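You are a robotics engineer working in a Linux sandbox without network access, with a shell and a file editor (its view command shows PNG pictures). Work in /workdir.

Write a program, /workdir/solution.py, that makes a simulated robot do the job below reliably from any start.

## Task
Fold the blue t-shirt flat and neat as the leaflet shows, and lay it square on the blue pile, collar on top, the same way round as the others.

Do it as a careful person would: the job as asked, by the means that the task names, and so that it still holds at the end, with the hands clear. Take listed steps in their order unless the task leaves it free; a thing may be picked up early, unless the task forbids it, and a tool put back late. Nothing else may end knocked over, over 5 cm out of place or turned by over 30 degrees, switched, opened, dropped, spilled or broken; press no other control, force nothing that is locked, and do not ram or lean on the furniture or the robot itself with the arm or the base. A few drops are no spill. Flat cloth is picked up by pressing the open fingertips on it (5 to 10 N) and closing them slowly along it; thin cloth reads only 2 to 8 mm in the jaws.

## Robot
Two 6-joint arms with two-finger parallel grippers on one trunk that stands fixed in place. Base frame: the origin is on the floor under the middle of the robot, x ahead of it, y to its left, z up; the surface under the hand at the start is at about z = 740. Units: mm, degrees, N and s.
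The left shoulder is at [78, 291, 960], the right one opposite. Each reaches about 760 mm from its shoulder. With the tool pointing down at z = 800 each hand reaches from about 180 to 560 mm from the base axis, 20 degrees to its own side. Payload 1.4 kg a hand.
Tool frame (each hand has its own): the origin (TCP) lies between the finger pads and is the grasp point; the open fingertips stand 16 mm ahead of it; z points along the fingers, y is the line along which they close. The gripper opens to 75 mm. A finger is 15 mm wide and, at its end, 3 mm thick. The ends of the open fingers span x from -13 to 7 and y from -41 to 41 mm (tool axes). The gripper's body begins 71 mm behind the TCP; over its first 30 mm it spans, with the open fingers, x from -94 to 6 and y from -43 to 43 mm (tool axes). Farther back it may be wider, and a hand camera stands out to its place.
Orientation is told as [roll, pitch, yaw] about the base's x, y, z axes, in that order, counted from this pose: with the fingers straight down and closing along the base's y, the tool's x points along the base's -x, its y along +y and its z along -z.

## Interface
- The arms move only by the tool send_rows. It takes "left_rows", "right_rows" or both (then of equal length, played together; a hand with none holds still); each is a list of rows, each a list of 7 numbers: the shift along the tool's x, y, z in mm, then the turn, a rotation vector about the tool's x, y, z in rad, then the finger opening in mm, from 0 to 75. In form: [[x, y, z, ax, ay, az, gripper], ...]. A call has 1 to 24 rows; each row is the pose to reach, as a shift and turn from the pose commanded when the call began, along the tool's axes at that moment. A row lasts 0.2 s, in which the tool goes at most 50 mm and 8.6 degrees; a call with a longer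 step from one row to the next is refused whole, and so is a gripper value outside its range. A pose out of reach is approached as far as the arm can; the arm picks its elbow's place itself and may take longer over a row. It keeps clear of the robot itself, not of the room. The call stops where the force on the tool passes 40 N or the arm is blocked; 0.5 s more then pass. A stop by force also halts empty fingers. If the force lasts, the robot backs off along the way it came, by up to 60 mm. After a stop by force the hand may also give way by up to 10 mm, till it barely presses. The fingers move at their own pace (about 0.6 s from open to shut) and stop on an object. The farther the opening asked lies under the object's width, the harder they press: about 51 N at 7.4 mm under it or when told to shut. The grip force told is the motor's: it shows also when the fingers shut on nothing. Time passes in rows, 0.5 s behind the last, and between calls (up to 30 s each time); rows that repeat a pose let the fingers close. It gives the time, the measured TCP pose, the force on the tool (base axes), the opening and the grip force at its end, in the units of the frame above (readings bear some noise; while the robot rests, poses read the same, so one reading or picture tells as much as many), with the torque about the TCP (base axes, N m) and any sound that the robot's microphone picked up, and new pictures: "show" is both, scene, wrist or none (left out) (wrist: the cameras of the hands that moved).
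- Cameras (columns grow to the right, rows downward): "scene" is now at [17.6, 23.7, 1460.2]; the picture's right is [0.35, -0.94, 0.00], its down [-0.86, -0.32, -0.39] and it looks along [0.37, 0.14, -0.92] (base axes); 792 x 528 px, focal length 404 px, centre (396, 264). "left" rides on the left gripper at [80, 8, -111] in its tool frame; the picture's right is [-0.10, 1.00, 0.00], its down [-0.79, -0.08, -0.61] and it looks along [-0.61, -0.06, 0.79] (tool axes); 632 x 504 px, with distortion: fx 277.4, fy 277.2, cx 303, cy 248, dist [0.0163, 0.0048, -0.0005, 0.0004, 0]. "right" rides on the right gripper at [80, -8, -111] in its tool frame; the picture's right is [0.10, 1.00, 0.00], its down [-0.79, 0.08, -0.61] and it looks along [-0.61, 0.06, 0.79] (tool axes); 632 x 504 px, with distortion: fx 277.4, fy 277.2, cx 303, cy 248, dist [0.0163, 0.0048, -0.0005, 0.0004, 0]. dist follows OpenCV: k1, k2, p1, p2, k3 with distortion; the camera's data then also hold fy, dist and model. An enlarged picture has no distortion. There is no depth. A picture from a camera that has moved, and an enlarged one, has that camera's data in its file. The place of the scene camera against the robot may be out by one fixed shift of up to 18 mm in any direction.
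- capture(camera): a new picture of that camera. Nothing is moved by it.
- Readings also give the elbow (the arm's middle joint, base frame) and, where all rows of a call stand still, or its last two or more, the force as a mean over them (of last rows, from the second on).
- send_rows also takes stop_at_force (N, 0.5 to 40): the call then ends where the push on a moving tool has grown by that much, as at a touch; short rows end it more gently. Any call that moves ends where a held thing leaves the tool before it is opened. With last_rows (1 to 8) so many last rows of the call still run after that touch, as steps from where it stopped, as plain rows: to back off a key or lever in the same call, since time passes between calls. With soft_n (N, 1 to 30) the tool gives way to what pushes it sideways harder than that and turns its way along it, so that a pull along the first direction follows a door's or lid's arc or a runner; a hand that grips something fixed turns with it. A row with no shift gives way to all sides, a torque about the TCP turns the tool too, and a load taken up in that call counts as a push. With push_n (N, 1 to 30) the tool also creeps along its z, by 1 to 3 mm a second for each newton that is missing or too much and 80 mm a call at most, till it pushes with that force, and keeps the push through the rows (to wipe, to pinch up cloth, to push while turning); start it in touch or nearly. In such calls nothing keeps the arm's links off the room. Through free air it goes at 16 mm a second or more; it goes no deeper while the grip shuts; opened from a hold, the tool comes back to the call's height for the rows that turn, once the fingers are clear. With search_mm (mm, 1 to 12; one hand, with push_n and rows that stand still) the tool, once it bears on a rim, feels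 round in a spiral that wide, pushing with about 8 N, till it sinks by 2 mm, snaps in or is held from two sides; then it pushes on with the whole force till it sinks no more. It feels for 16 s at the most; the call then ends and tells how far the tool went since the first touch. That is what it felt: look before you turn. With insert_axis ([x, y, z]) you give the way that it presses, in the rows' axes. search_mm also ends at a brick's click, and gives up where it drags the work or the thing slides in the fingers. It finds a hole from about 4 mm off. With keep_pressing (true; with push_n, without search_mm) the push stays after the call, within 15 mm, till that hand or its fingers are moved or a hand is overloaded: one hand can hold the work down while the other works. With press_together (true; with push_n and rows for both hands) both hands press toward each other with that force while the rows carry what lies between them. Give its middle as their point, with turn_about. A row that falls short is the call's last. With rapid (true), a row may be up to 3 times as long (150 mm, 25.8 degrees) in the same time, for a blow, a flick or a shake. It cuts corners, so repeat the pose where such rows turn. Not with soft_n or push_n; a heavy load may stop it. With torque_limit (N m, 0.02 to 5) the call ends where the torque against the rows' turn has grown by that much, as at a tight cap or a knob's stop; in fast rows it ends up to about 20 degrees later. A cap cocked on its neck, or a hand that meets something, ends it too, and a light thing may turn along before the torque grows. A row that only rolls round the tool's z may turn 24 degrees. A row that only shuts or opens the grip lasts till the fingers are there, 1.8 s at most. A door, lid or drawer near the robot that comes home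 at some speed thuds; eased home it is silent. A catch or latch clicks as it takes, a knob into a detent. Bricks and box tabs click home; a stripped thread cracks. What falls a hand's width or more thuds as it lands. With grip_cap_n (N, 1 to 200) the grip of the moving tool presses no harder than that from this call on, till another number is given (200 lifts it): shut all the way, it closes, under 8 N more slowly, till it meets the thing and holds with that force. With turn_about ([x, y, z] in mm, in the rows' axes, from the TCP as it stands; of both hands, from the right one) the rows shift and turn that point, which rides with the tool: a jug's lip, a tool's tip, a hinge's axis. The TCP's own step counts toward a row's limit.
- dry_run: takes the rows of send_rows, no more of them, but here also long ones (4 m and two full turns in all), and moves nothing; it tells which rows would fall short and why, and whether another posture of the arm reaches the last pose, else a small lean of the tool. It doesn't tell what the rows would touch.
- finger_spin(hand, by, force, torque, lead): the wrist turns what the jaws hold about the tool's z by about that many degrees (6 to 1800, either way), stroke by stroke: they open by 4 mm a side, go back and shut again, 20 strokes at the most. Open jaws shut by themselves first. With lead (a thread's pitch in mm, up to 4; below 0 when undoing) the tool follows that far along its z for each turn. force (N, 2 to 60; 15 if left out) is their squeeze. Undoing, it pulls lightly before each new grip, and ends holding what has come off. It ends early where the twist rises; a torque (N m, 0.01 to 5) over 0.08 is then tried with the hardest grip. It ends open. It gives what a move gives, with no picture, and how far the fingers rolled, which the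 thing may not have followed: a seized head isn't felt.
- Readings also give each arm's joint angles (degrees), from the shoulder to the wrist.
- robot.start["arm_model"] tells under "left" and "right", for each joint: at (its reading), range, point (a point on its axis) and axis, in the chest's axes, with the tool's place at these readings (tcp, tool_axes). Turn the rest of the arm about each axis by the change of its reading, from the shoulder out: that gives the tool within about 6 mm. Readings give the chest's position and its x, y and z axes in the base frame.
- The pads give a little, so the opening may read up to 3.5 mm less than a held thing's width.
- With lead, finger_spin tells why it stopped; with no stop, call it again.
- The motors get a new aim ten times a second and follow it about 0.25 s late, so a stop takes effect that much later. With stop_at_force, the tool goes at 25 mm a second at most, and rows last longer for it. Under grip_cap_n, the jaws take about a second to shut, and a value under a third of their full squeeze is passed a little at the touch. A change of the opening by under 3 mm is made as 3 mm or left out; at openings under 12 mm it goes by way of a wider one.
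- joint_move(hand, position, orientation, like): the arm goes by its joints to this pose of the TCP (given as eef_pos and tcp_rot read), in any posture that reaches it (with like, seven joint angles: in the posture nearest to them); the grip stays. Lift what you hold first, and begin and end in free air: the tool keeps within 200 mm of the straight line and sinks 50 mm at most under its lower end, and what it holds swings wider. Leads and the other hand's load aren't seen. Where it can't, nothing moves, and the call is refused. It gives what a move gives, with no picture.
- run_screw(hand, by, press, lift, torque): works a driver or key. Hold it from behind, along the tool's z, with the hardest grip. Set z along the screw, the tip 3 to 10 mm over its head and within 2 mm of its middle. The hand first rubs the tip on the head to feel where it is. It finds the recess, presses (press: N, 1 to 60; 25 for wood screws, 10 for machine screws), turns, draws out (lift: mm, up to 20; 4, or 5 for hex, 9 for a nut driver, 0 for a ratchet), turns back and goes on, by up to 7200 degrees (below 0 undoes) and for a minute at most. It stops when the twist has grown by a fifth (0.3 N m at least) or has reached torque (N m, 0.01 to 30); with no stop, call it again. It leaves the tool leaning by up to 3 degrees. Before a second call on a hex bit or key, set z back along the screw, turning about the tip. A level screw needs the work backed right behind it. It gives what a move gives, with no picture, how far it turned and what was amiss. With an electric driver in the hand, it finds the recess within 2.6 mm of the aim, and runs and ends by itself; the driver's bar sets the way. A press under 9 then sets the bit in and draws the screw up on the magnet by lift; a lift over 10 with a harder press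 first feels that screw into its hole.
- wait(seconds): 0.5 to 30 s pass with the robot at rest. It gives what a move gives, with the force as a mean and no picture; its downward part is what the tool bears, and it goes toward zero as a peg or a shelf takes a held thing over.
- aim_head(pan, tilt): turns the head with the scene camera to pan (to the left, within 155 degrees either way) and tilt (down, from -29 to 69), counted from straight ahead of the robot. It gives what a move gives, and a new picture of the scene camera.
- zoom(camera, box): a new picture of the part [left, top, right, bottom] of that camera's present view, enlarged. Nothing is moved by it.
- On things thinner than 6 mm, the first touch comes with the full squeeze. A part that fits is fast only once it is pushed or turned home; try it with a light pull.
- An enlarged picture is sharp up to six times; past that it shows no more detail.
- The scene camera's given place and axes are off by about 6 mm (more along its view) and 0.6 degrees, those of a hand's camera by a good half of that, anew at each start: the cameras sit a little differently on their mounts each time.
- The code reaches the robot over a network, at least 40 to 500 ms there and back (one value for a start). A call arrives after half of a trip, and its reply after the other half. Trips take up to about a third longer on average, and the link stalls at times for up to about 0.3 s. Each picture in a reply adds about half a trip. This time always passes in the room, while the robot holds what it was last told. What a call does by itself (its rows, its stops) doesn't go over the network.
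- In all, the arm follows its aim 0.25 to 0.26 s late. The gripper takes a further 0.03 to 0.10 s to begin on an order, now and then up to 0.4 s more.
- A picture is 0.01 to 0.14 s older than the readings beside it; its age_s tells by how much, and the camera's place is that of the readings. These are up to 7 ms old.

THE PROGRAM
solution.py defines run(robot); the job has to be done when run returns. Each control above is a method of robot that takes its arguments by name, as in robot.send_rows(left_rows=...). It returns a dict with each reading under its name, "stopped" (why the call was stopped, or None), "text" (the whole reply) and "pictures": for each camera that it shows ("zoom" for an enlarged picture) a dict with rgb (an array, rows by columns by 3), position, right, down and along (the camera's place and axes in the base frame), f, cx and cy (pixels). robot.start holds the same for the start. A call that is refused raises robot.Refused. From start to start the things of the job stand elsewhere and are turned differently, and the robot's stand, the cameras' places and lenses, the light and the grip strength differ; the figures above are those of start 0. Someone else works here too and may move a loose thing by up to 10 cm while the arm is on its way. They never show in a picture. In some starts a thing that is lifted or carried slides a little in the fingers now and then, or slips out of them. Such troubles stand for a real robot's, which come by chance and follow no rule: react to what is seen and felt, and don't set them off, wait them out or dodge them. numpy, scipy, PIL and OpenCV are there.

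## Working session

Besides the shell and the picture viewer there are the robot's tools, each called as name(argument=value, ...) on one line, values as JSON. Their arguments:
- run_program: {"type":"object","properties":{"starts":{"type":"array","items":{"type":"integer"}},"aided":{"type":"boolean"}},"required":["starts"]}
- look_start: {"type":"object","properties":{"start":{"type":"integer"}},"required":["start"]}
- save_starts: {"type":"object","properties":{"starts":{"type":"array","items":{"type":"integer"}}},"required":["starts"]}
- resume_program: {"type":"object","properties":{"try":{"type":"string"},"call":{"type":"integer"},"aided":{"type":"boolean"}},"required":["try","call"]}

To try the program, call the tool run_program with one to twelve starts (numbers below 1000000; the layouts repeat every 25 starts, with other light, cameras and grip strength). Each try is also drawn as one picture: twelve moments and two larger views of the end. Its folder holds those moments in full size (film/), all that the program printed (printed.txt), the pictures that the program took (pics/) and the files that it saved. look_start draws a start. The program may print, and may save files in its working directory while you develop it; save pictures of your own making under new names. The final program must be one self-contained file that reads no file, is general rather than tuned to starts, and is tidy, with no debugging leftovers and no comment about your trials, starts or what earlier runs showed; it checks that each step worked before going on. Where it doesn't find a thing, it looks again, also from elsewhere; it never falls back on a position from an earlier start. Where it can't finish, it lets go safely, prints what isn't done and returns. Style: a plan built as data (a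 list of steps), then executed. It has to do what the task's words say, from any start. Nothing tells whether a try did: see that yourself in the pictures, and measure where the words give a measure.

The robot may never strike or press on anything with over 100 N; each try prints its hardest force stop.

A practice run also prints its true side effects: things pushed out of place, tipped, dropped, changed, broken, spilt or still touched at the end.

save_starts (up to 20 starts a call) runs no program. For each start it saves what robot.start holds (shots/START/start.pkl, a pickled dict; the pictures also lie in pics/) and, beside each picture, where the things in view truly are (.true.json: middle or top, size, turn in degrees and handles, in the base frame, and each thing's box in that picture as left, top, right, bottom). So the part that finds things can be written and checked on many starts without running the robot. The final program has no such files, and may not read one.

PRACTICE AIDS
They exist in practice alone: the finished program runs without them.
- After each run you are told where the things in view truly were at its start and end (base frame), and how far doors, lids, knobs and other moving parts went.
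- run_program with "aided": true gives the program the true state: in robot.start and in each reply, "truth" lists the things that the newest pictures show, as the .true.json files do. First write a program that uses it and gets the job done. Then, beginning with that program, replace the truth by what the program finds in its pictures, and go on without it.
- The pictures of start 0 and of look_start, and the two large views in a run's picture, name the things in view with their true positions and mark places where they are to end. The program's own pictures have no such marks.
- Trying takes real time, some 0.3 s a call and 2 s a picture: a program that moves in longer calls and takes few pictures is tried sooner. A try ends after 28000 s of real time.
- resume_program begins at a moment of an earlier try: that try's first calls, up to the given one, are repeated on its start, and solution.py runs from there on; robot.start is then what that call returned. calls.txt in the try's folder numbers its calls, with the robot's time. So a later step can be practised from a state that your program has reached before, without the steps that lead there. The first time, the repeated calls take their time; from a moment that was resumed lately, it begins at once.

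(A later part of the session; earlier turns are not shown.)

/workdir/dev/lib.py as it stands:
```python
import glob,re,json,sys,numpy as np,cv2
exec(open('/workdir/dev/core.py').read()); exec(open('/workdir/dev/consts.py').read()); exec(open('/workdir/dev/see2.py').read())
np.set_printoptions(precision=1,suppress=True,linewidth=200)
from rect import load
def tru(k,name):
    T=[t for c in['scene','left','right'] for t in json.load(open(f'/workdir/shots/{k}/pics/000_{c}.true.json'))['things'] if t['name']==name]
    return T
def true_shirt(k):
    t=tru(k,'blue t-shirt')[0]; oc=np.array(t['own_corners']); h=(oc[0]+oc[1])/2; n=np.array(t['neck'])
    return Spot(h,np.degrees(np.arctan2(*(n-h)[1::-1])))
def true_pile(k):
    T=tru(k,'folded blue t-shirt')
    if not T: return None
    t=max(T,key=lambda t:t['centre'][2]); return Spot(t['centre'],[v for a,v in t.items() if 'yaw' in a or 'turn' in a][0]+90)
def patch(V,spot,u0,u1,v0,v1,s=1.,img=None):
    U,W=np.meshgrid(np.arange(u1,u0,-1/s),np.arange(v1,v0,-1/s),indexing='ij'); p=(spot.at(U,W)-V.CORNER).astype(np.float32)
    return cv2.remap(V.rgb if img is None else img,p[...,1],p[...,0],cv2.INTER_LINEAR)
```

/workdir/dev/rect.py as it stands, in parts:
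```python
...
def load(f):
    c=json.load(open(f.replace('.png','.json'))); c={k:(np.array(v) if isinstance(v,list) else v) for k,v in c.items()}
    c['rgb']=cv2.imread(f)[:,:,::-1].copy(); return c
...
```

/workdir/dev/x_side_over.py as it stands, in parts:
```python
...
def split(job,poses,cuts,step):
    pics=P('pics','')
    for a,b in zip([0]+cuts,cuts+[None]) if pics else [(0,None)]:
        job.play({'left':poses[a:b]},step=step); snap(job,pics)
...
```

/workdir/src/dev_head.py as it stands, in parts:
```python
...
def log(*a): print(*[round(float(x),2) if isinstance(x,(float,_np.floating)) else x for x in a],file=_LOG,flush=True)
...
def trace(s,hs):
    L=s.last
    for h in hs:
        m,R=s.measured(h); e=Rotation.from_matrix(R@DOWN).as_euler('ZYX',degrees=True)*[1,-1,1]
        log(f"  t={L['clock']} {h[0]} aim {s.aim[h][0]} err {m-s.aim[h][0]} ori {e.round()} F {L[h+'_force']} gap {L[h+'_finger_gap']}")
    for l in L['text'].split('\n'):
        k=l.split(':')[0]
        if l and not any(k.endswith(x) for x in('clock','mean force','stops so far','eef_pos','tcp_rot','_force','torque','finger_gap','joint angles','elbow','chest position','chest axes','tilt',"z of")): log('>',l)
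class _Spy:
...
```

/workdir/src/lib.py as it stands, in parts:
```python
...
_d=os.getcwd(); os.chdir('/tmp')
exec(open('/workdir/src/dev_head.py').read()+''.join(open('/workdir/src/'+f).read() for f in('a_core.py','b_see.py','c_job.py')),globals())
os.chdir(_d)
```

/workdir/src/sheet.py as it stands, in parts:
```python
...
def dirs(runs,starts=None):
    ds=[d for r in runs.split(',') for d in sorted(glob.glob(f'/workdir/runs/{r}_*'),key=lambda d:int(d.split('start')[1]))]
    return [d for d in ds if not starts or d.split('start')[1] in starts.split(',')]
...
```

```bash
cd /workdir/src; python3 - <<'E'
s=open('dev_head.py').read()
s=s.replace("""'chest axes','tilt',"z of")):""","""'chest axes','tilt',"z of")) and 'hardest press' not in l:""")
open('dev_head.py','w').write(s)
E
for s in 108 112 122; do echo == $s; awk '/^STEP 8/{p=1} p' ../runs/037_start$s/log.txt | grep -v "hardest press" | grep -v "^  t=.* r aim" | cut -c1-190 | grep -v "^zoom\|^course" | awk '/^STEP 9/{q=1} /^STEP 11/{q=0} !(q && /^  t=/)' | head -60; done; ls ../runs/037_start108
```

```text
== 108
STEP 8 slide the pile within reach of both hands call 119 t 194.2
  TRUTH c [377.0, -59.0, 751.0] own [[264.0, -38.0, 745.0], [273.0, -130.0, 745.0], [351.0, -40.0, 760.0], [373.0, -98.0, 750.0]] top 783.0 neck [266.0, -69.0, 742.0] corners [[261.0, 21.0, 
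pile Spot((515.1,468.3),29.3) 0.84
slide Spot((515.1,468.3),29.3) Spot((525.3,175.0),-20.0) side -90 skew -2.64 offset 46.57 lean -30 spin 180 roll 5 room 19
  t=197.6 l aim [494.6 600.2 827. ] err [-2.8 -1.4  4. ] ori [122.  30.  -6.] F [-2.2, -0.2, 0.0] gap 74.9
  TRUTH c [377.0, -59.0, 751.0] own [[264.0, -38.0, 745.0], [273.0, -130.0, 745.0], [351.0, -40.0, 760.0], [373.0, -98.0, 750.0]] top 783.0 neck [266.0, -69.0, 742.0] corners [[261.0, 21.0, 
  TRUTH pile [528.0, 471.0, 771.0] 28.0 0
pile Spot((515.1,468.3),29.3) 0.85
  t=199.3 l aim [494.6 600.2 750.3] err [-3.1  1.4  3.2] ori [123.  30.  -6.] F [-0.9, -0.8, 0.4] gap 74.9
  t=200.2 l aim [494.6 600.2 746.8] err [-2.6  1.2  4.2] ori [123.  30.  -6.] F [0.2, 0.9, 0.9] gap 74.9
  t=201.0 l aim [494.6 600.2 745. ] err [-2.5  0.8  4. ] ori [123.  30.  -6.] F [0.6, -0.6, -0.3] gap 74.9
  t=201.9 l aim [494.6 600.2 741.5] err [-1.7  1.5  4. ] ori [123.  30.  -6.] F [-1.7, -1.1, 0.0] gap 74.9
  t=202.7 l aim [494.6 600.2 738. ] err [-1.7  0.8  6.9] ori [122.  30.  -6.] F [1.8, 0.3, 3.9] gap 74.9
  t=208.1 l aim [605.5 269.6 756.9] err [-1.3 10.7  4.8] ori [75. 33. -5.] F [-2.6, 2.9, 2.5] gap 74.9
  t=209.1 l aim [603.6 254.  756.9] err [-0.7  8.6  5.3] ori [73. 32. -5.] F [2.4, -1.0, 4.3] gap 74.9
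  t=210.5 l aim [611.8 276.5 827. ] err [-2.3  0.2 -0.8] ori [73. 30. -6.] F [-1.8, 0.7, -0.4] gap 74.9
  t=214.0 l aim [130. 520. 965.] err [-5.3 -0.6  1.6] ori [60.  0.  0.] F [-0.4, 0.8, -0.1] gap 74.9
  TRUTH c [377.0, -59.0, 751.0] own [[264.0, -38.0, 745.0], [273.0, -130.0, 745.0], [351.0, -40.0, 760.0], [373.0, -98.0, 750.0]] top 783.0 neck [266.0, -69.0, 742.0] corners [[261.0, 21.0, 
pile Spot((532.0,169.6),-24.4) 0.86
STEP 9 turn the packet over onto the pile call 132 t 214.0
abreast [15. 35.] 60 room 13
sighted left [-1.  2.] 0.6
sighted right [  8. -21.] 0.57
  TRUTH c [651.0, 109.0, 907.0] own [[671.0, 157.0, 796.0], [634.0, 40.0, 796.0], [633.0, 119.0, 862.0], [646.0, 87.0, 875.0]] top 1005.0 neck [668.0, 100.0, 795.0] corners [[588.0, 48.0, 82
  TRUTH pile [542.0, 172.0, 764.0] -23.0 7
pile Spot((532.0,169.6),-24.4) 0.86
  TRUTH c [524.0, 168.0, 789.0] own [[637.0, 176.0, 784.0], [587.0, 62.0, 772.0], [557.0, 154.0, 777.0], [547.0, 130.0, 787.0]] top 816.0 neck [631.0, 126.0, 770.0] corners [[404.0, 117.0, 8
  TRUTH c [524.0, 168.0, 789.0] own [[637.0, 176.0, 784.0], [587.0, 62.0, 772.0], [557.0, 154.0, 777.0], [547.0, 130.0, 787.0]] top 816.0 neck [631.0, 126.0, 770.0] corners [[404.0, 117.0, 8
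on pile [3.3 2.4] -2.34 0.84
STEP 10 square it on the pile call 152 t 249.6
  TRUTH c [524.0, 168.0, 789.0] own [[637.0, 176.0, 784.0], [587.0, 62.0, 772.0], [557.0, 154.0, 777.0], [547.0, 130.0, 787.0]] top 816.0 neck [631.0, 126.0, 770.0] corners [[404.0, 117.0, 8
on pile [3.3 2.4] -2.34 0.84
STEP 11 slide the pile back to its place call 153 t 249.6
slide Spot((532.0,169.6),-24.4) Spot((515.1,468.3),29.3) side 90 skew 0.78 offset -46.35 lean 0 spin 0 roll -10 room 10
  t=254.3 l aim [522.6  36.6 851. ] err [ 3.6 -2.1  1.1] ori [ 66.   0. -10.] F [-2.7, 1.7, -0.8] gap 74.5
  TRUTH c [524.0, 168.0, 789.0] own [[637.0, 176.0, 784.0], [587.0, 62.0, 772.0], [557.0, 154.0, 777.0], [547.0, 130.0, 787.0]] top 816.0 neck [631.0, 126.0, 770.0] corners [[404.0, 117.0, 8
  TRUTH pile [542.0, 172.0, 764.0] -23.0 7
pile Spot((532.2,170.4),-23.4) 0.67
  t=256.6 l aim [522.6  36.6 753.5] err [1.5 1.1 1.6] ori [ 66.   0. -10.] F [1.1, -1.0, -0.3] gap 74.5
  t=257.4 l aim [522.6  36.6 750. ] err [1.6 1.3 2.3] ori [ 66.   0. -10.] F [-0.4, -0.2, 0.9] gap 74.5
  t=258.3 l aim [522.6  36.6 748.3] err [1.1 1.4 2.2] ori [ 66.   0. -10.] F [0.2, -1.3, 0.5] gap 74.5
  t=259.1 l aim [522.6  36.6 746.5] err [0.7 2.  2.4] ori [ 66.   0. -10.] F [-2.1, 1.5, 3.1] gap 74.5
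  t=264.6 l aim [611.6 372.6 760.9] err [ 1.5 -3.6  6.1] ori [115.  -1. -10.] F [2.0, -1.0, 2.2] gap 74.5
  t=265.6 l aim [604.9 402.9 760.9] err [ 2.4 -4.5  6.6] ori [119.  -1. -10.] F [2.8, -0.9, 1.7] gap 74.5
  t=267.3 l aim [616.6 382.  851. ] err [-2.3 -0.4  1.9] ori [119.   0. -10.] F [0.7, 0.6, 0.0] gap 74.5
  t=270.4 l aim [130. 520. 965.] err [-3.  -2.9  1.5] ori [60.  0.  0.] F [1.0, 1.4, 0.9] gap 74.5
  TRUTH c [521.0, 474.0, 794.0] own [[603.0, 551.0, 790.0], [632.0, 425.0, 787.0], [556.0, 483.0, 786.0], [564.0, 461.0, 798.0]] top 817.0 neck [631.0, 504.0, 782.0] corners [[409.0, 546.0, 
pile Spot((518.8,482.8),21.0) 0.77
home [10.3 10.8] -8.33
== 112
STEP 8 slide the pile within reach of both hands call 63 t 133.2
  TRUTH c [405.0, -82.0, 751.0] own [[279.0, -65.0, 746.0], [310.0, -170.0, 747.0], [376.0, -62.0, 757.0], [381.0, -120.0, 747.0]] top 786.0 neck [300.0, -113.0, 742.0] corners [[283.0, -14.
  TRUTH pile [468.0, 488.0, 771.0] 30.0 0
pile Spot((461.0,485.3),29.3) 0.82
slide Spot((461.0,485.3),29.3) Spot((500.6,175.0),-12.0) side -90 skew -1.4 offset 35.53 lean -10 spin 180 roll 0 room 28
  t=136.8 l aim [430.8 611.7 827. ] err [-0.7 -0.5  1.2] ori [119.  10.   0.] F [-0.9, -0.6, -0.2] gap 75.0
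  TRUTH c [405.0, -82.0, 751.0] own [[279.0, -65.0, 746.0], [310.0, -170.0, 747.0], [376.0, -62.0, 757.0], [381.0, -120.0, 747.0]] top 786.0 neck [300.0, -113.0, 742.0] corners [[283.0, -14.
  TRUTH pile [468.0, 488.0, 771.0] 30.0 0
pile Spot((462.0,485.3),29.3) 0.84
  t=139.0 l aim [430.8 611.7 747. ] err [ 0.9 -0.9  1. ] ori [119.  10.   0.] F [-0.4, 0.0, 0.0] gap 75.0
  t=139.9 l aim [430.8 611.7 743.8] err [ 0.6 -0.2  0.5] ori [119.  10.   0.] F [-0.1, 0.3, 0.5] gap 75.0
  t=140.9 l aim [430.8 611.7 742.2] err [ 0.5 -0.6  0.6] ori [119.  10.   0.] F [-1.9, -1.1, 1.9] gap 75.0
  t=141.9 l aim [430.8 611.7 740.5] err [ 0.5 -0.4  1.9] ori [119.  10.   0.] F [-1.9, -1.9, 3.0] gap 75.0
  t=147.5 l aim [556.3 266.4 748.4] err [2.  6.2 1.2] ori [78. 11. -0.] F [2.9, 1.4, 2.2] gap 75.0
  t=149.1 l aim [561.3 289.9 827. ] err [-0.2  0.9 -3.4] ori [78. 10.  0.] F [-1.1, 0.0, -0.2] gap 75.0
  t=152.3 l aim [130. 520. 965.] err [-1.6  0.3 -2.7] ori [60. -0.  1.] F [0.6, 0.1, -0.1] gap 75.0
  TRUTH c [405.0, -82.0, 751.0] own [[279.0, -65.0, 746.0], [310.0, -170.0, 747.0], [376.0, -62.0, 757.0], [381.0, -120.0, 747.0]] top 786.0 neck [300.0, -113.0, 742.0] corners [[283.0, -14.
pile Spot((497.1,182.8),-16.0) 0.85
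STEP 9 turn the packet over onto the pile call 74 t 152.3
abreast [15. 35.] 50 room 13
sighted left [1. 0.] 0.8
sighted right [  9. -22.] 0.64
  TRUTH c [631.0, 141.0, 894.0] own [[636.0, 212.0, 785.0], [605.0, 54.0, 785.0], [614.0, 146.0, 849.0], [642.0, 125.0, 842.0]] top 999.0 neck [649.0, 135.0, 783.0] corners [[584.0, 53.0, 79
  TRUTH pile [501.0, 182.0, 771.0] -16.0 0
pile Spot((497.2,182.9),-15.8) 0.85
  TRUTH c [510.0, 174.0, 794.0] own [[628.0, 228.0, 787.0], [581.0, 53.0, 773.0], [554.0, 165.0, 792.0], [555.0, 142.0, 796.0]] top 820.0 neck [617.0, 145.0, 779.0] corners [[390.0, 106.0, 7
  TRUTH c [510.0, 174.0, 794.0] own [[628.0, 228.0, 787.0], [581.0, 53.0, 773.0], [554.0, 165.0, 792.0], [555.0, 142.0, 796.0]] top 820.0 neck [617.0, 145.0, 779.0] corners [[390.0, 106.0, 7
on pile [19. -7.] 1.18 0.84
STEP 10 square it on the pile call 93 t 190.0
twirl left -1.58 first -80.0 room 15.0
  TRUTH c [510.0, 176.0, 793.0] own [[628.0, 229.0, 788.0], [582.0, 53.0, 776.0], [552.0, 163.0, 787.0], [553.0, 142.0, 793.0]] top 820.0 neck [616.0, 147.0, 776.0] corners [[391.0, 107.0, 7
on pile [16.1 -6.9] 0.46 0.82
STEP 11 slide the pile back to its place call 104 t 209.0
slide Spot((497.1,182.8),-16.0) Spot((461.0,485.3),29.3) side 90 skew 0.16 offset -37.68 lean 0 spin 0 roll 0 room 22
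  t=213.3 l aim [498.8  52.2 851. ] err [-1.1  1.5  1.1] ori [74. -0.  0.] F [-2.8, 1.8, 0.1] gap 75.0
  TRUTH c [510.0, 176.0, 793.0] own [[628.0, 229.0, 788.0], [582.0, 53.0, 776.0], [552.0, 163.0, 787.0], [553.0, 142.0, 793.0]] top 820.0 neck [616.0, 147.0, 776.0] corners [[391.0, 107.0, 7
  TRUTH pile [501.0, 182.0, 771.0] -16.0 0
pile Spot((497.9,183.6),-17.8) 0.52
  t=215.8 l aim [498.8  52.2 747. ] err [-2.1 -8.4 11. ] ori [74. -2. -0.] F [-1.3, -2.4, 13.4] gap 75.0
  t=221.4 l aim [547.5 400.6 764. ] err [ 3.8 -5.6  2.5] ori [117.  -2.   0.] F [-0.4, -2.4, 3.6] gap 75.0
  t=222.5 l aim [543.3 415.7 764. ] err [ 4.  -6.   2.7] ori [119.  -2.   0.] F [1.5, -1.9, 3.8] gap 75.0
  t=224.0 l aim [555.1 394.8 851. ] err [-0.1 -1.  -1.1] ori [119.  -0.   0.] F [2.9, 1.0, 0.7] gap 75.0
  t=227.1 l aim [130. 520. 965.] err [ 1.7  1.2 -1.4] ori [60. -0.  0.] F [1.2, 1.1, -0.4] gap 75.0
  TRUTH c [467.0, 502.0, 785.0] own [[502.0, 629.0, 761.0], [603.0, 467.0, 771.0], [501.0, 527.0, 778.0], [519.0, 513.0, 786.0]] top 808.0 neck [565.0, 549.0, 767.0] corners [[336.0, 533.0, 
  TRUTH pile [453.0, 500.0, 765.0] 30.0 7
pile Spot((454.9,492.4),32.3) 0.71
home [-1.8  9.1] 3.0
== 122
STEP 8 slide the pile within reach of both hands call 81 t 142.7
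  TRUTH c [353.0, -73.0, 752.0] own [[235.0, -44.0, 742.0], [226.0, -101.0, 742.0], [329.0, -28.0, 749.0], [341.0, -123.0, 752.0]] top 778.0 neck [255.0, -66.0, 742.0] corners [[232.0, -147.
  TRUTH pile [467.0, 448.0, 771.0] 24.0 0
pile Spot((451.4,443.3),25.1) 0.84
slide Spot((451.4,443.3),25.1) Spot((490.8,175.0),-8.0) side -90 skew -0.17 offset 30.94 lean 0 spin 180 roll 0 room 46
  t=145.4 l aim [426.4 569.7 827. ] err [-0.7 -0.8 -0.2] ori [115.  -0.  -0.] F [-0.7, -0.6, -0.1] gap 75.0
  TRUTH c [353.0, -73.0, 752.0] own [[235.0, -44.0, 742.0], [226.0, -101.0, 742.0], [329.0, -28.0, 749.0], [341.0, -123.0, 752.0]] top 778.0 neck [255.0, -66.0, 742.0] corners [[232.0, -147.
  TRUTH pile [467.0, 448.0, 771.0] 24.0 0
pile Spot((451.4,443.3),25.1) 0.84
  t=147.0 l aim [426.4 569.7 747. ] err [-1.3 -1.3  1. ] ori [115.  -0.  -0.] F [-1.3, -0.9, 0.5] gap 75.0
  t=147.8 l aim [426.4 569.7 744. ] err [-0.9 -0.8  1.1] ori [115.  -0.  -0.] F [-0.3, -1.3, -0.4] gap 75.0
  t=148.5 l aim [426.4 569.7 740.9] err [-0.8 -0.6  1.5] ori [115.  -0.  -0.] F [-0.3, 0.5, 1.0] gap 75.0
  t=149.3 l aim [426.4 569.7 739.4] err [-0.5 -0.1  2.1] ori [115.  -0.  -0.] F [0.4, 0.7, 0.8] gap 75.0
  t=150.0 l aim [426.4 569.7 736.4] err [-0.9 -0.   2.4] ori [115.  -0.  -0.] F [-0.7, -0.4, 4.7] gap 75.0
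  t=155.0 l aim [535.5 270.7 750.8] err [1.3 4.5 0.7] ori [82.  1. -1.] F [-1.6, 1.6, 1.8] gap 75.0
  t=156.3 l aim [538.9 294.5 827. ] err [-0.8  1.7 -1.7] ori [82.  0.  0.] F [-0.1, 1.0, -0.3] gap 75.0
  t=159.4 l aim [130. 520. 965.] err [-0.1  1.1 -0.3] ori [60.  0.  0.] F [0.5, 0.0, 0.2] gap 75.0
  TRUTH c [353.0, -73.0, 752.0] own [[235.0, -44.0, 742.0], [226.0, -101.0, 742.0], [329.0, -28.0, 749.0], [341.0, -123.0, 752.0]] top 778.0 neck [255.0, -66.0, 742.0] corners [[232.0, -147.
pile Spot((485.0,180.0),-9.9) 0.85
STEP 9 turn the packet over onto the pile call 93 t 159.4
abreast [15. 35.] 50 room 13
sighted left [ 4. 12.] 0.81
sighted right [  2. -12.] 0.47
  TRUTH c [619.0, 160.0, 904.0] own [[625.0, 217.0, 789.0], [608.0, 101.0, 773.0], [611.0, 191.0, 852.0], [623.0, 123.0, 879.0]] top 1000.0 neck [639.0, 167.0, 804.0] corners [[568.0, 80.0, 
  TRUTH pile [495.0, 182.0, 771.0] -11.0 0
pile Spot((485.0,180.0),-9.9) 0.86
  TRUTH c [488.0, 183.0, 793.0] own [[606.0, 226.0, 789.0], [598.0, 100.0, 792.0], [540.0, 205.0, 787.0], [505.0, 137.0, 795.0]] top 816.0 neck [594.0, 176.0, 790.0] corners [[383.0, 113.0, 
  TRUTH c [488.0, 183.0, 793.0] own [[606.0, 226.0, 789.0], [598.0, 100.0, 792.0], [540.0, 205.0, 787.0], [505.0, 137.0, 795.0]] top 816.0 neck [594.0, 176.0, 790.0] corners [[383.0, 113.0, 
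on pile [4.  4.5] 3.61 0.8
STEP 10 square it on the pile call 114 t 193.8
twirl left -4.81 first -10.0 room 15.0
  TRUTH c [487.0, 183.0, 793.0] own [[606.0, 226.0, 789.0], [598.0, 100.0, 793.0], [540.0, 204.0, 786.0], [505.0, 137.0, 795.0]] top 816.0 neck [594.0, 175.0, 789.0] corners [[383.0, 113.0, 
on pile [-0.5  3.7] 4.95 0.75
STEP 11 slide the pile back to its place call 125 t 207.3
slide Spot((485.0,180.0),-9.9) Spot((451.4,443.3),25.1) side 90 skew -0.33 offset -32.54 lean 0 spin 0 roll 0 room 29
  t=211.1 l aim [495.6  51.3 851. ] err [-1.3  0.7  1.6] ori [80. -0. -0.] F [-1.6, 1.9, -0.7] gap 75.0
  TRUTH c [487.0, 183.0, 793.0] own [[606.0, 226.0, 789.0], [598.0, 100.0, 793.0], [540.0, 204.0, 786.0], [505.0, 137.0, 795.0]] top 816.0 neck [594.0, 175.0, 789.0] corners [[383.0, 113.0, 
  TRUTH pile [495.0, 182.0, 771.0] -11.0 0
pile Spot((485.5,181.4),-9.1) 0.74
  t=213.1 l aim [495.6  51.3 747. ] err [-0.2 -5.9 10.4] ori [80. -2. -1.] F [-2.9, -1.8, 10.6] gap 75.0
  t=218.0 l aim [523.6 365.7 769.4] err [-2.  -0.6 -0.7] ori [115.  -0.  -0.] F [0.9, 0.2, 0.0] gap 75.0
  t=219.4 l aim [533.8 343.9 851. ] err [-0.5 -0.3 -0.1] ori [115.  -0.   0.] F [-1.8, -0.3, -0.1] gap 75.0
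  t=222.3 l aim [130. 520. 965.] err [-1.9  0.6  0.6] ori [60. -0.  0.] F [-0.8, 1.4, 0.5] gap 75.0
  TRUTH c [453.0, 443.0, 772.0] own [[533.0, 541.0, 768.0], [587.0, 431.0, 774.0], [489.0, 488.0, 766.0], [492.0, 415.0, 783.0]] top 798.0 neck [549.0, 490.0, 768.0] corners [[332.0, 485.0, 
pile Spot((434.6,428.5),23.6) 0.67
home [-21.5  -6.3] -1.49
calls.txt
film
film.png
log.txt
pics
printed.txt
sights.pkl
solution.py
states.txt
```

```bash
cd /workdir/src; ls ../runs/037_start109/film; cat ../runs/037_start109/printed.txt | tail -20; python3 row.py 037 6,7,9 170 1.0 6 109,110,124,122; grep -h "TRUTH c" ../runs/037_start109/log.txt | tail -2
```

```text
00_0s.png
01_15s.png
02_29s.png
03_50s.png
04_75s.png
05_96s.png
06_111s.png
07_136s.png
08_164s.png
09_196s.png
10_218s.png
11_249s.png
The shirt is folded and lies on the pile.
  TRUTH c [467.0, 171.0, 794.0] own [[567.0, 207.0, 786.0], [560.0, 92.0, 784.0], [526.0, 190.0, 799.0], [501.0, 126.0, 787.0]] top 817.0 neck [576.0, 160.0, 781.0] corners [[360.0, 99.0, 806.0], [551.0, 55.0, 795.0], [579.0, 256.0, 800.0], [377.0, 263.0, 793.0]]
  TRUTH c [430.0, 422.0, 793.0] own [[492.0, 509.0, 786.0], [550.0, 413.0, 785.0], [468.0, 472.0, 799.0], [484.0, 405.0, 787.0]] top 816.0 neck [527.0, 475.0, 781.0] corners [[304.0, 446.0, 793.0], [383.0, 300.0, 805.0], [563.0, 374.0, 788.0], [473.0, 556.0, 799.0]]
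```

View /workdir/pics/m.png

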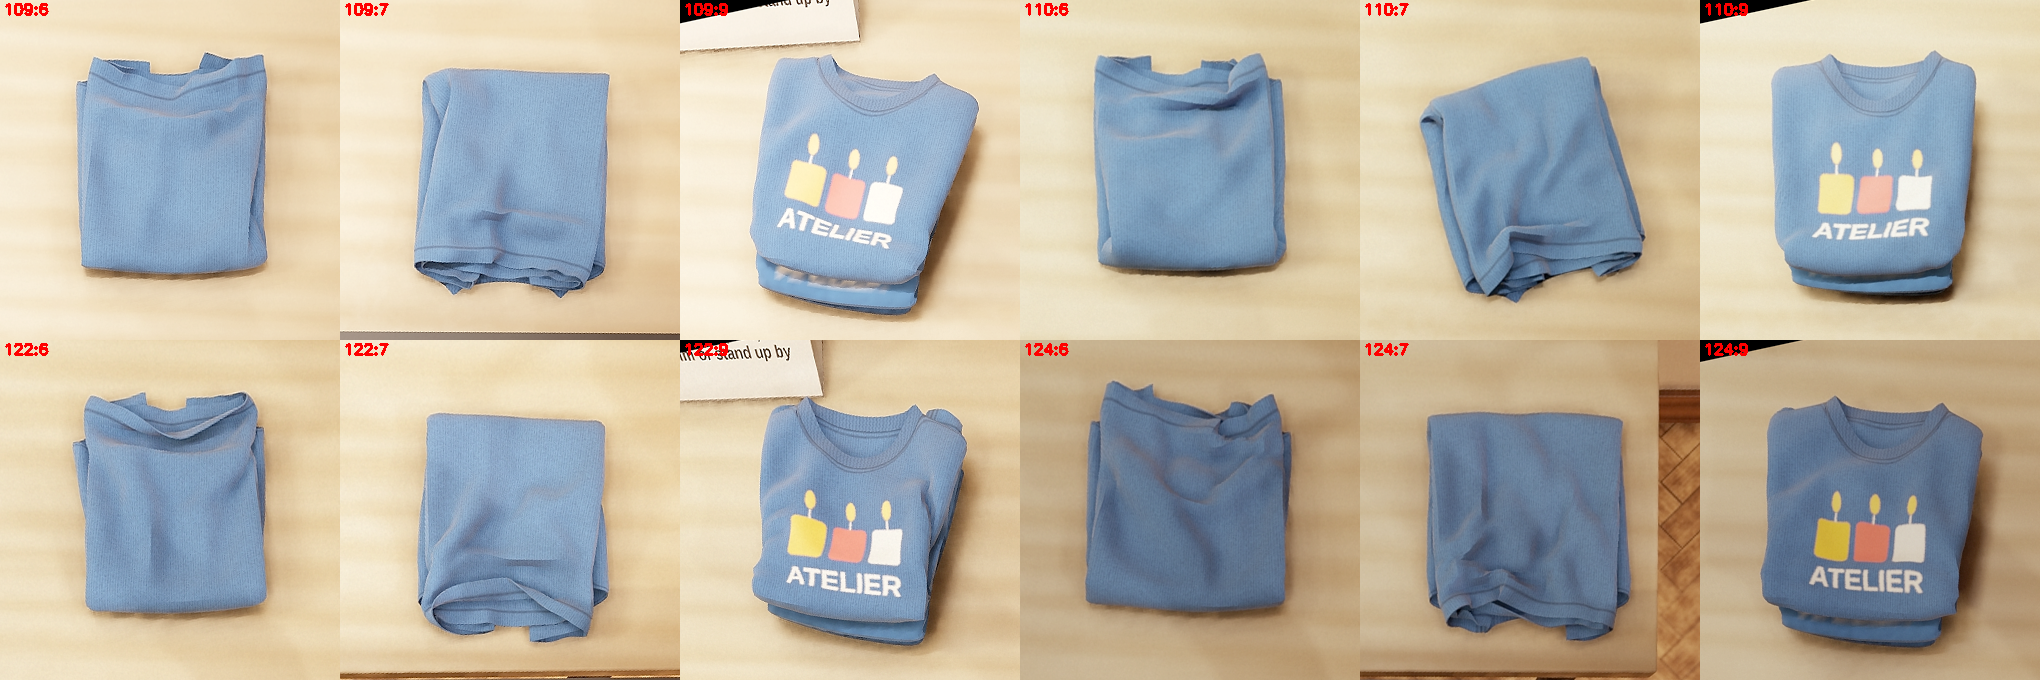

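```bash
cd /workdir/src; cat sheet.py wsee.py lib.py; cat > lay.py <<'E'
"""lay.py RUN : laying errors against the truth"""
import sys,re
from sheet import *
for d in dirs(sys.argv[1],sys.argv[2] if len(sys.argv)>2 else None):
    L=open(d+'/log.txt').read()
    if 'STEP 9' not in L: continue
    pre,S=L.split('STEP 9'); 
    ln=re.findall(r'^packet (\S+) length (\S+) \[(.*)\]',pre,re.M)
    for name,part in (('lay',S.split('STEP 10')[0]),('sq',S.split('STEP 11')[0])):
        if name=='sq' and 'twirl' not in part: continue
        pl=re.findall(r'TRUTH pile (\[.*?\]) (\S+)',part) or re.findall(r'TRUTH pile (\[.*?\]) (\S+)',S)
        tr=re.findall(r'TRUTH c (\[.*?\]) own (\[\[.*?\]\]) top (\S+) neck (\[.*?\]) corners (.*)',part)
        if not pl or not tr: continue
        c=np.array(eval(pl[-1][0])); a=np.radians(float(pl[-1][1])); M=np.array([[np.cos(a),np.sin(a),0],[-np.sin(a),np.cos(a),0],[0,0,1]])
        f=lambda p:((np.array(eval(p))-c)@M.T).round().astype(int)
        t=tr[-1]; K=f(t[4])[:,:2]
        print(d.split('start')[1],name,'c',f(t[0])[:2],'neck',f(t[3])[:2],'top',t[2],'ext u',K[:,0].min(),K[:,0].max(),'v',K[:,1].min(),K[:,1].max(),'| seen',*re.findall(r'on pile (.*)',part)[-1:],'|',*(re.findall(r'sighted \w+ (\[.*\])',part)+re.findall(r'abreast (.*) room',part)+['len',ln[-1][1] if ln else '','pile',pl[-1][1]] if name=='lay' else []))
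E
python3 lay.py 037
```

```text
"""sheet.py RUN steps(comma; step index[:nth zoom]) x0 x1 y0 y1 scale cols z [starts]  -- top views of the zooms taken in those steps"""
import sys,glob,re,cv2,numpy as np
sys.path.insert(0,'/workdir/dev'); from rect import load,top
def zooms(d):
    out={}; step=None; fs=sorted(glob.glob(d+'/pics/*zoom.png')); i=0; err=np.zeros(3)
    for l in open(d+'/log.txt'):
        if l.startswith('STEP'):
            step=int(l.split()[1])
            if 'error [' in l: err=np.array(l.split('error [')[1].split(']')[0].split(),float)
        if l.startswith('zoom call'):
            if i<len(fs): out.setdefault(step,[]).append(fs[i])
            i+=1
    return out,err
def dirs(runs,starts=None):
    ds=[d for r in runs.split(',') for d in sorted(glob.glob(f'/workdir/runs/{r}_*'),key=lambda d:int(d.split('start')[1]))]
    return [d for d in ds if not starts or d.split('start')[1] in starts.split(',')]
if __name__=='__main__':
    x0,x1,y0,y1=map(int,sys.argv[3:7]); s=float(sys.argv[7]); cols=int(sys.argv[8]); z=float(sys.argv[9]); ims=[]
    for d in dirs(sys.argv[1],sys.argv[10] if len(sys.argv)>10 else None):
        Z,err=zooms(d)
        for st in sys.argv[2].split(','):
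            k,n=(list(map(int,st.split(':')))+[0])[:2]
            try: c=load(Z[k][n])
            except (KeyError,IndexError): continue
            c['position']=c['position']-err; im=top(c,z,x0,x1,y0,y1,s); im=(255*(im/255.)**.8).astype(np.uint8)
            cv2.putText(im,d.split('/')[-1].replace('_start','/')+':'+st,(30,30),0,.5,(255,255,0),2); ims.append(im)
    while len(ims)%cols: ims.append(ims[0]*0)
    cv2.imwrite('/workdir/pics/m.png',np.vstack([np.hstack(ims[i:i+cols]) for i in range(0,len(ims),cols)])[:,:,::-1])
"""wsee.py RUN starts -- top views of the wrist sightings with guess (white) and match (green)"""
import sys,glob,pickle,base64,os,numpy as np,cv2
from sheet import dirs,load
os.chdir('/tmp')
G={}
exec(open('/workdir/src/dev_head.py').read()+''.join(open('/workdir/src/'+f).read() for f in('a_core.py','b_see.py','c_job.py')),G)
globals().update({k:v for k,v in G.items() if not k.startswith('__')})
class A: pass
def cases(run,starts):
    for d in dirs(run,starts):
        S={int(l.split()[0]):pickle.loads(base64.b64decode(l.split()[2])) for l in open(d+'/states.txt')}
        fs=sorted(f for f in glob.glob(d+'/pics/*left.png') if '000_' not in f)
        for f,step in zip(fs,(2,4)):
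            st=S[step]; shirt=Spot(*st['job']['shirt'][1:]); side=st['job']['first_side']*(1 if step==2 else -1)
            far,near=HANDS[::side]
            for h in (far,near):
                p=load(f.replace('left.png',h+'.png'))
                # tool pose from the camera's
                s=SIDE[h]; R=np.array([[-.1*s,1,0],[-.79,-.08*s,-.61],[-.61,-.06*s,.79]]); u_,_,v_=np.linalg.svd(R); R=u_@v_
                axes=np.array([p['right'],p['down'],p['along']]).T@R
                tip=p['position']-axes@vec(80,8*s,-127)
                yield d.split('/')[-1][4:],step,h,h==far,side,shirt,st['mounts'],p,tip,axes
if __name__=='__main__':
    ims=[]
    for name,step,h,isfar,side,shirt,mounts,p,tip,axes in cases(sys.argv[1],sys.argv[2]):
        arms=A(); arms.measured=lambda h:(tip,axes); arms.gap={h:30 if isfar else 34}; arms.last={'pictures':{h:p}}
        eyes=Eyes.__new__(Eyes); eyes.arms=arms; eyes.mounts=mounts
        job=Job.__new__(Job); job.eyes=eyes; job.shirt=shirt; job.arms=arms
        low=max(20,190-shirt.at(0,132*side)[0])
        pt=shirt.at(330,226*side) if isfar else shirt.at(low,133*side)
        got={}
        orig=View.match_edge
        def spy(self,edge):
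            r=orig(self,edge); got.update(view=self,edge=edge,r=r); return r
        View.match_edge=spy; job.sighted(h,Grip(pt,None,None,None)); View.match_edge=orig
        v=got['view']; im=v.rgb.copy(); _,g,b=np.moveaxis(im.astype(int),-1,0)
        if len(sys.argv)>3: im[b-g>8]=(0,0,160); im[(g-b>30)|(b>235)]=(200,160,0)
        for sp,c in((0,(255,255,255)),(got['r'][0],(0,255,0))):
            im[v.index(got['edge']+sp)]=c
        i,j=v.index(pt); im=np.pad(im,((150,150),(150,150),(0,0)))[i+30:i+270,j+30:j+270][::-1,::-1].copy()
        cv2.putText(im,f"{name[5:]} {step} {h[0]} {got['r'][0][:2]} {got['r'][1]:.2f}",(2,12),0,.42,(255,255,0))
        ims.append(im)
    cols=8
    while len(ims)%cols: ims.append(ims[0]*0)
    cv2.imwrite('/workdir/pics/m.png',np.vstack([np.hstack(ims[i:i+cols]) for i in range(0,len(ims),cols)])[:,:,::-1])
import os,sys,numpy as np,cv2
_d=os.getcwd(); os.chdir('/tmp')
exec(open('/workdir/src/dev_head.py').read()+''.join(open('/workdir/src/'+f).read() for f in('a_core.py','b_see.py','c_job.py')),globals())
os.chdir(_d)
100 lay c [ 6 -3] neck [121 -12] top 815.0 ext u -91 115 v -104 97 | seen [ 28.3 -23. ] 7.69 0.8 | [3. 1.] [ 13. -18.] [15. 35.] 50 len 215.0 pile -12.0
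100 sq c [0 6] neck [115 -10] top 818.0 ext u -91 103 v -106 99 | seen [ 15.8 -11.6] -3.81 0.7 |
104 lay c [  1 -14] neck [103   5] top 816.0 ext u -90 103 v -113 98 | seen [15.2  0.2] 8.19 0.83 | [ 4. -1.] [12. -9.] [15. 35.] 30 len 199.0 pile -7.0
104 sq c [ -1 -13] neck [101   3] top 814.0 ext u -88 101 v -115 94 | seen [10.8  0.3] 6.56 0.8 |
107 lay c [ 19 -62] neck [50 69] top 823.0 ext u -97 105 v -187 87 | seen [ 33.3 -30.5] 43.57 0.59 | [11.  5.] [ -5. -22.] [15. 35.] 30 len 213.0 pile 3.0
107 sq c [-26 -40] neck [72 25] top 826.0 ext u -141 82 v -169 112 | seen [-4.4 -3.1] 32.6 0.65 |
108 lay c [-15 -11] neck [100  -8] top 816.0 ext u -106 97 v -114 87 | seen [3.3 2.4] -2.34 0.84 | [-1.  2.] [  8. -21.] [15. 35.] 60 len 219.0 pile -23.0
109 lay c [ 11 -12] neck [120 -20] top 816.0 ext u -90 119 v -121 80 | seen [ 24.1 -12.1] -7.72 0.77 | [9. 2.] [  5. -23.] [15. 35.] 40 len 216.0 pile -7.0
109 sq c [ 5 -8] neck [115  -6] top 817.0 ext u -95 106 v -113 90 | seen [14.4 -5.7] -1.29 0.75 |
110 lay c [ 0 -5] neck [114 -12] top 819.0 ext u -95 109 v -104 88 | seen [ 18.7 -17. ] 1.09 0.79 | [3. 7.] [ 10. -19.] [15. 35.] 30 len 211.0 pile -1.0
110 sq c [ 0 -4] neck [113 -12] top 819.0 ext u -96 102 v -108 88 | seen [ 14.5 -16.6] -2.34 0.74 |
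112 lay c [11 -5] neck [122  -4] top 820.0 ext u -88 109 v -113 107 | seen [19. -7.] 1.18 0.84 | [1. 0.] [  9. -22.] [15. 35.] 50 len 222.0 pile -16.0
112 sq c [10 -3] neck [120  -2] top 820.0 ext u -90 110 v -109 106 | seen [16.1 -6.9] 0.46 0.82 |
115 lay c [22 11] neck [  25 -100] top 838.0 ext u -85 151 v -94 87 | seen [-52.9 -27.1] -6.38 0.46 | [8. 6.] [  8. -13.] [20. 30.] 50 len 215.0 pile -8.0
122 lay c [-7  0] neck [98 13] top 816.0 ext u -102 106 v -90 106 | seen [4.  4.5] 3.61 0.8 | [ 4. 12.] [  2. -12.] [15. 35.] 50 len 216.0 pile -11.0
122 sq c [-8 -1] neck [99 12] top 816.0 ext u -104 106 v -90 106 | seen [-0.5  3.7] 4.95 0.75 |
124 lay c [ 6 -8] neck [114 -17] top 812.0 ext u -90 115 v -103 93 | seen [ 11.8 -25.9] 0.66 0.83 | [10. -1.] [  8. -28.] [15. 35.] 40 len 219.0 pile -4.0
124 sq c [ 3 -5] neck [110 -10] top 812.0 ext u -95 114 v -102 95 | seen [  5.6 -16.5] -1.6 0.75 |
```

```bash
cd /workdir/shots; python3 - <<'E'
import json,glob
f=glob.glob('0/pics/*scene.true.json')[0]; T=json.load(open(f)); T=T if isinstance(T,list) else T.get('things',T)
for t in T: print({k:v for k,v in t.items() if k not in('box',)})
for s in range(25):
    f=glob.glob(f'{s}/pics/*scene.true.json')[0]; T=json.load(open(f)); T=T if isinstance(T,list) else T.get('things',T)
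    sh=[t for t in T if t['name']=='blue t-shirt'][0]; lf=[t for t in T if 'leaf' in t['name'] or 'card' in t['name'] or 'sheet' in t['name']]
    print(s,sh['neck'],[(t.get('centre'),t.get('size'),t.get('yaw')) for t in lf])
E
```

```text
{'name': 'blue t-shirt', 'centre': [484.0, 55.0, 742.0], 'corners': [[238.0, 199.0, 741.0], [269.0, -133.0, 742.0], [622.0, -186.0, 743.0], [575.0, 317.0, 743.0]], 'top_z': 748.0, 'own_corners': [[269.0, -133.0, 742.0], [238.0, 199.0, 741.0], [575.0, 317.0, 743.0], [622.0, -186.0, 743.0]], 'lies_open': 1.0, 'neck': [686.0, 74.0, 742.0]}
{'name': 'folded blue t-shirt', 'centre': [532.0, 446.0, 771.0], 'size': [189.0, 229.0, 21.0], 'yaw': -89.0, 'tilt': 0, 'foot_top_z': [761.0, 782.0]}
{'name': 'folded blue t-shirt', 'centre': [542.0, 450.0, 750.0], 'size': [189.0, 229.0, 21.0], 'yaw': -92.0, 'tilt': 0, 'foot_top_z': [738.0, 762.0]}
0 [686.0, 74.0, 742.0] []
1 [631.0, 0.0, 742.0] []
2 [609.0, 15.0, 742.0] []
3 [631.0, 0.0, 742.0] []
4 [650.0, -143.0, 742.0] []
5 [653.0, -62.0, 742.0] []
6 [612.0, -30.0, 742.0] []
7 [604.0, 53.0, 742.0] []
8 [731.0, 50.0, 742.0] []
9 [612.0, -26.0, 742.0] []
10 [633.0, -130.0, 742.0] []
11 [631.0, 0.0, 742.0] [([725.0, 355.0, 873.0], [420.0, 193.0, 265.0], -90.0)]
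12 [731.0, 100.0, 742.0] []
13 [611.0, 22.0, 742.0] []
14 [731.0, 100.0, 742.0] []
15 [659.0, -65.0, 742.0] []
16 [631.0, 0.0, 742.0] []
17 [700.0, 47.0, 742.0] []
18 [634.0, 58.0, 742.0] []
19 [613.0, -58.0, 742.0] []
20 [615.0, -58.0, 742.0] []
21 [631.0, 0.0, 742.0] [([718.0, 356.0, 873.0], [420.0, 193.0, 265.0], -89.0)]
22 [681.0, 50.0, 742.0] []
23 [607.0, 59.0, 742.0] [([716.0, 412.0, 873.0], [420.0, 193.0, 265.0], -92.0)]
24 [656.0, 105.0, 742.0] []
```

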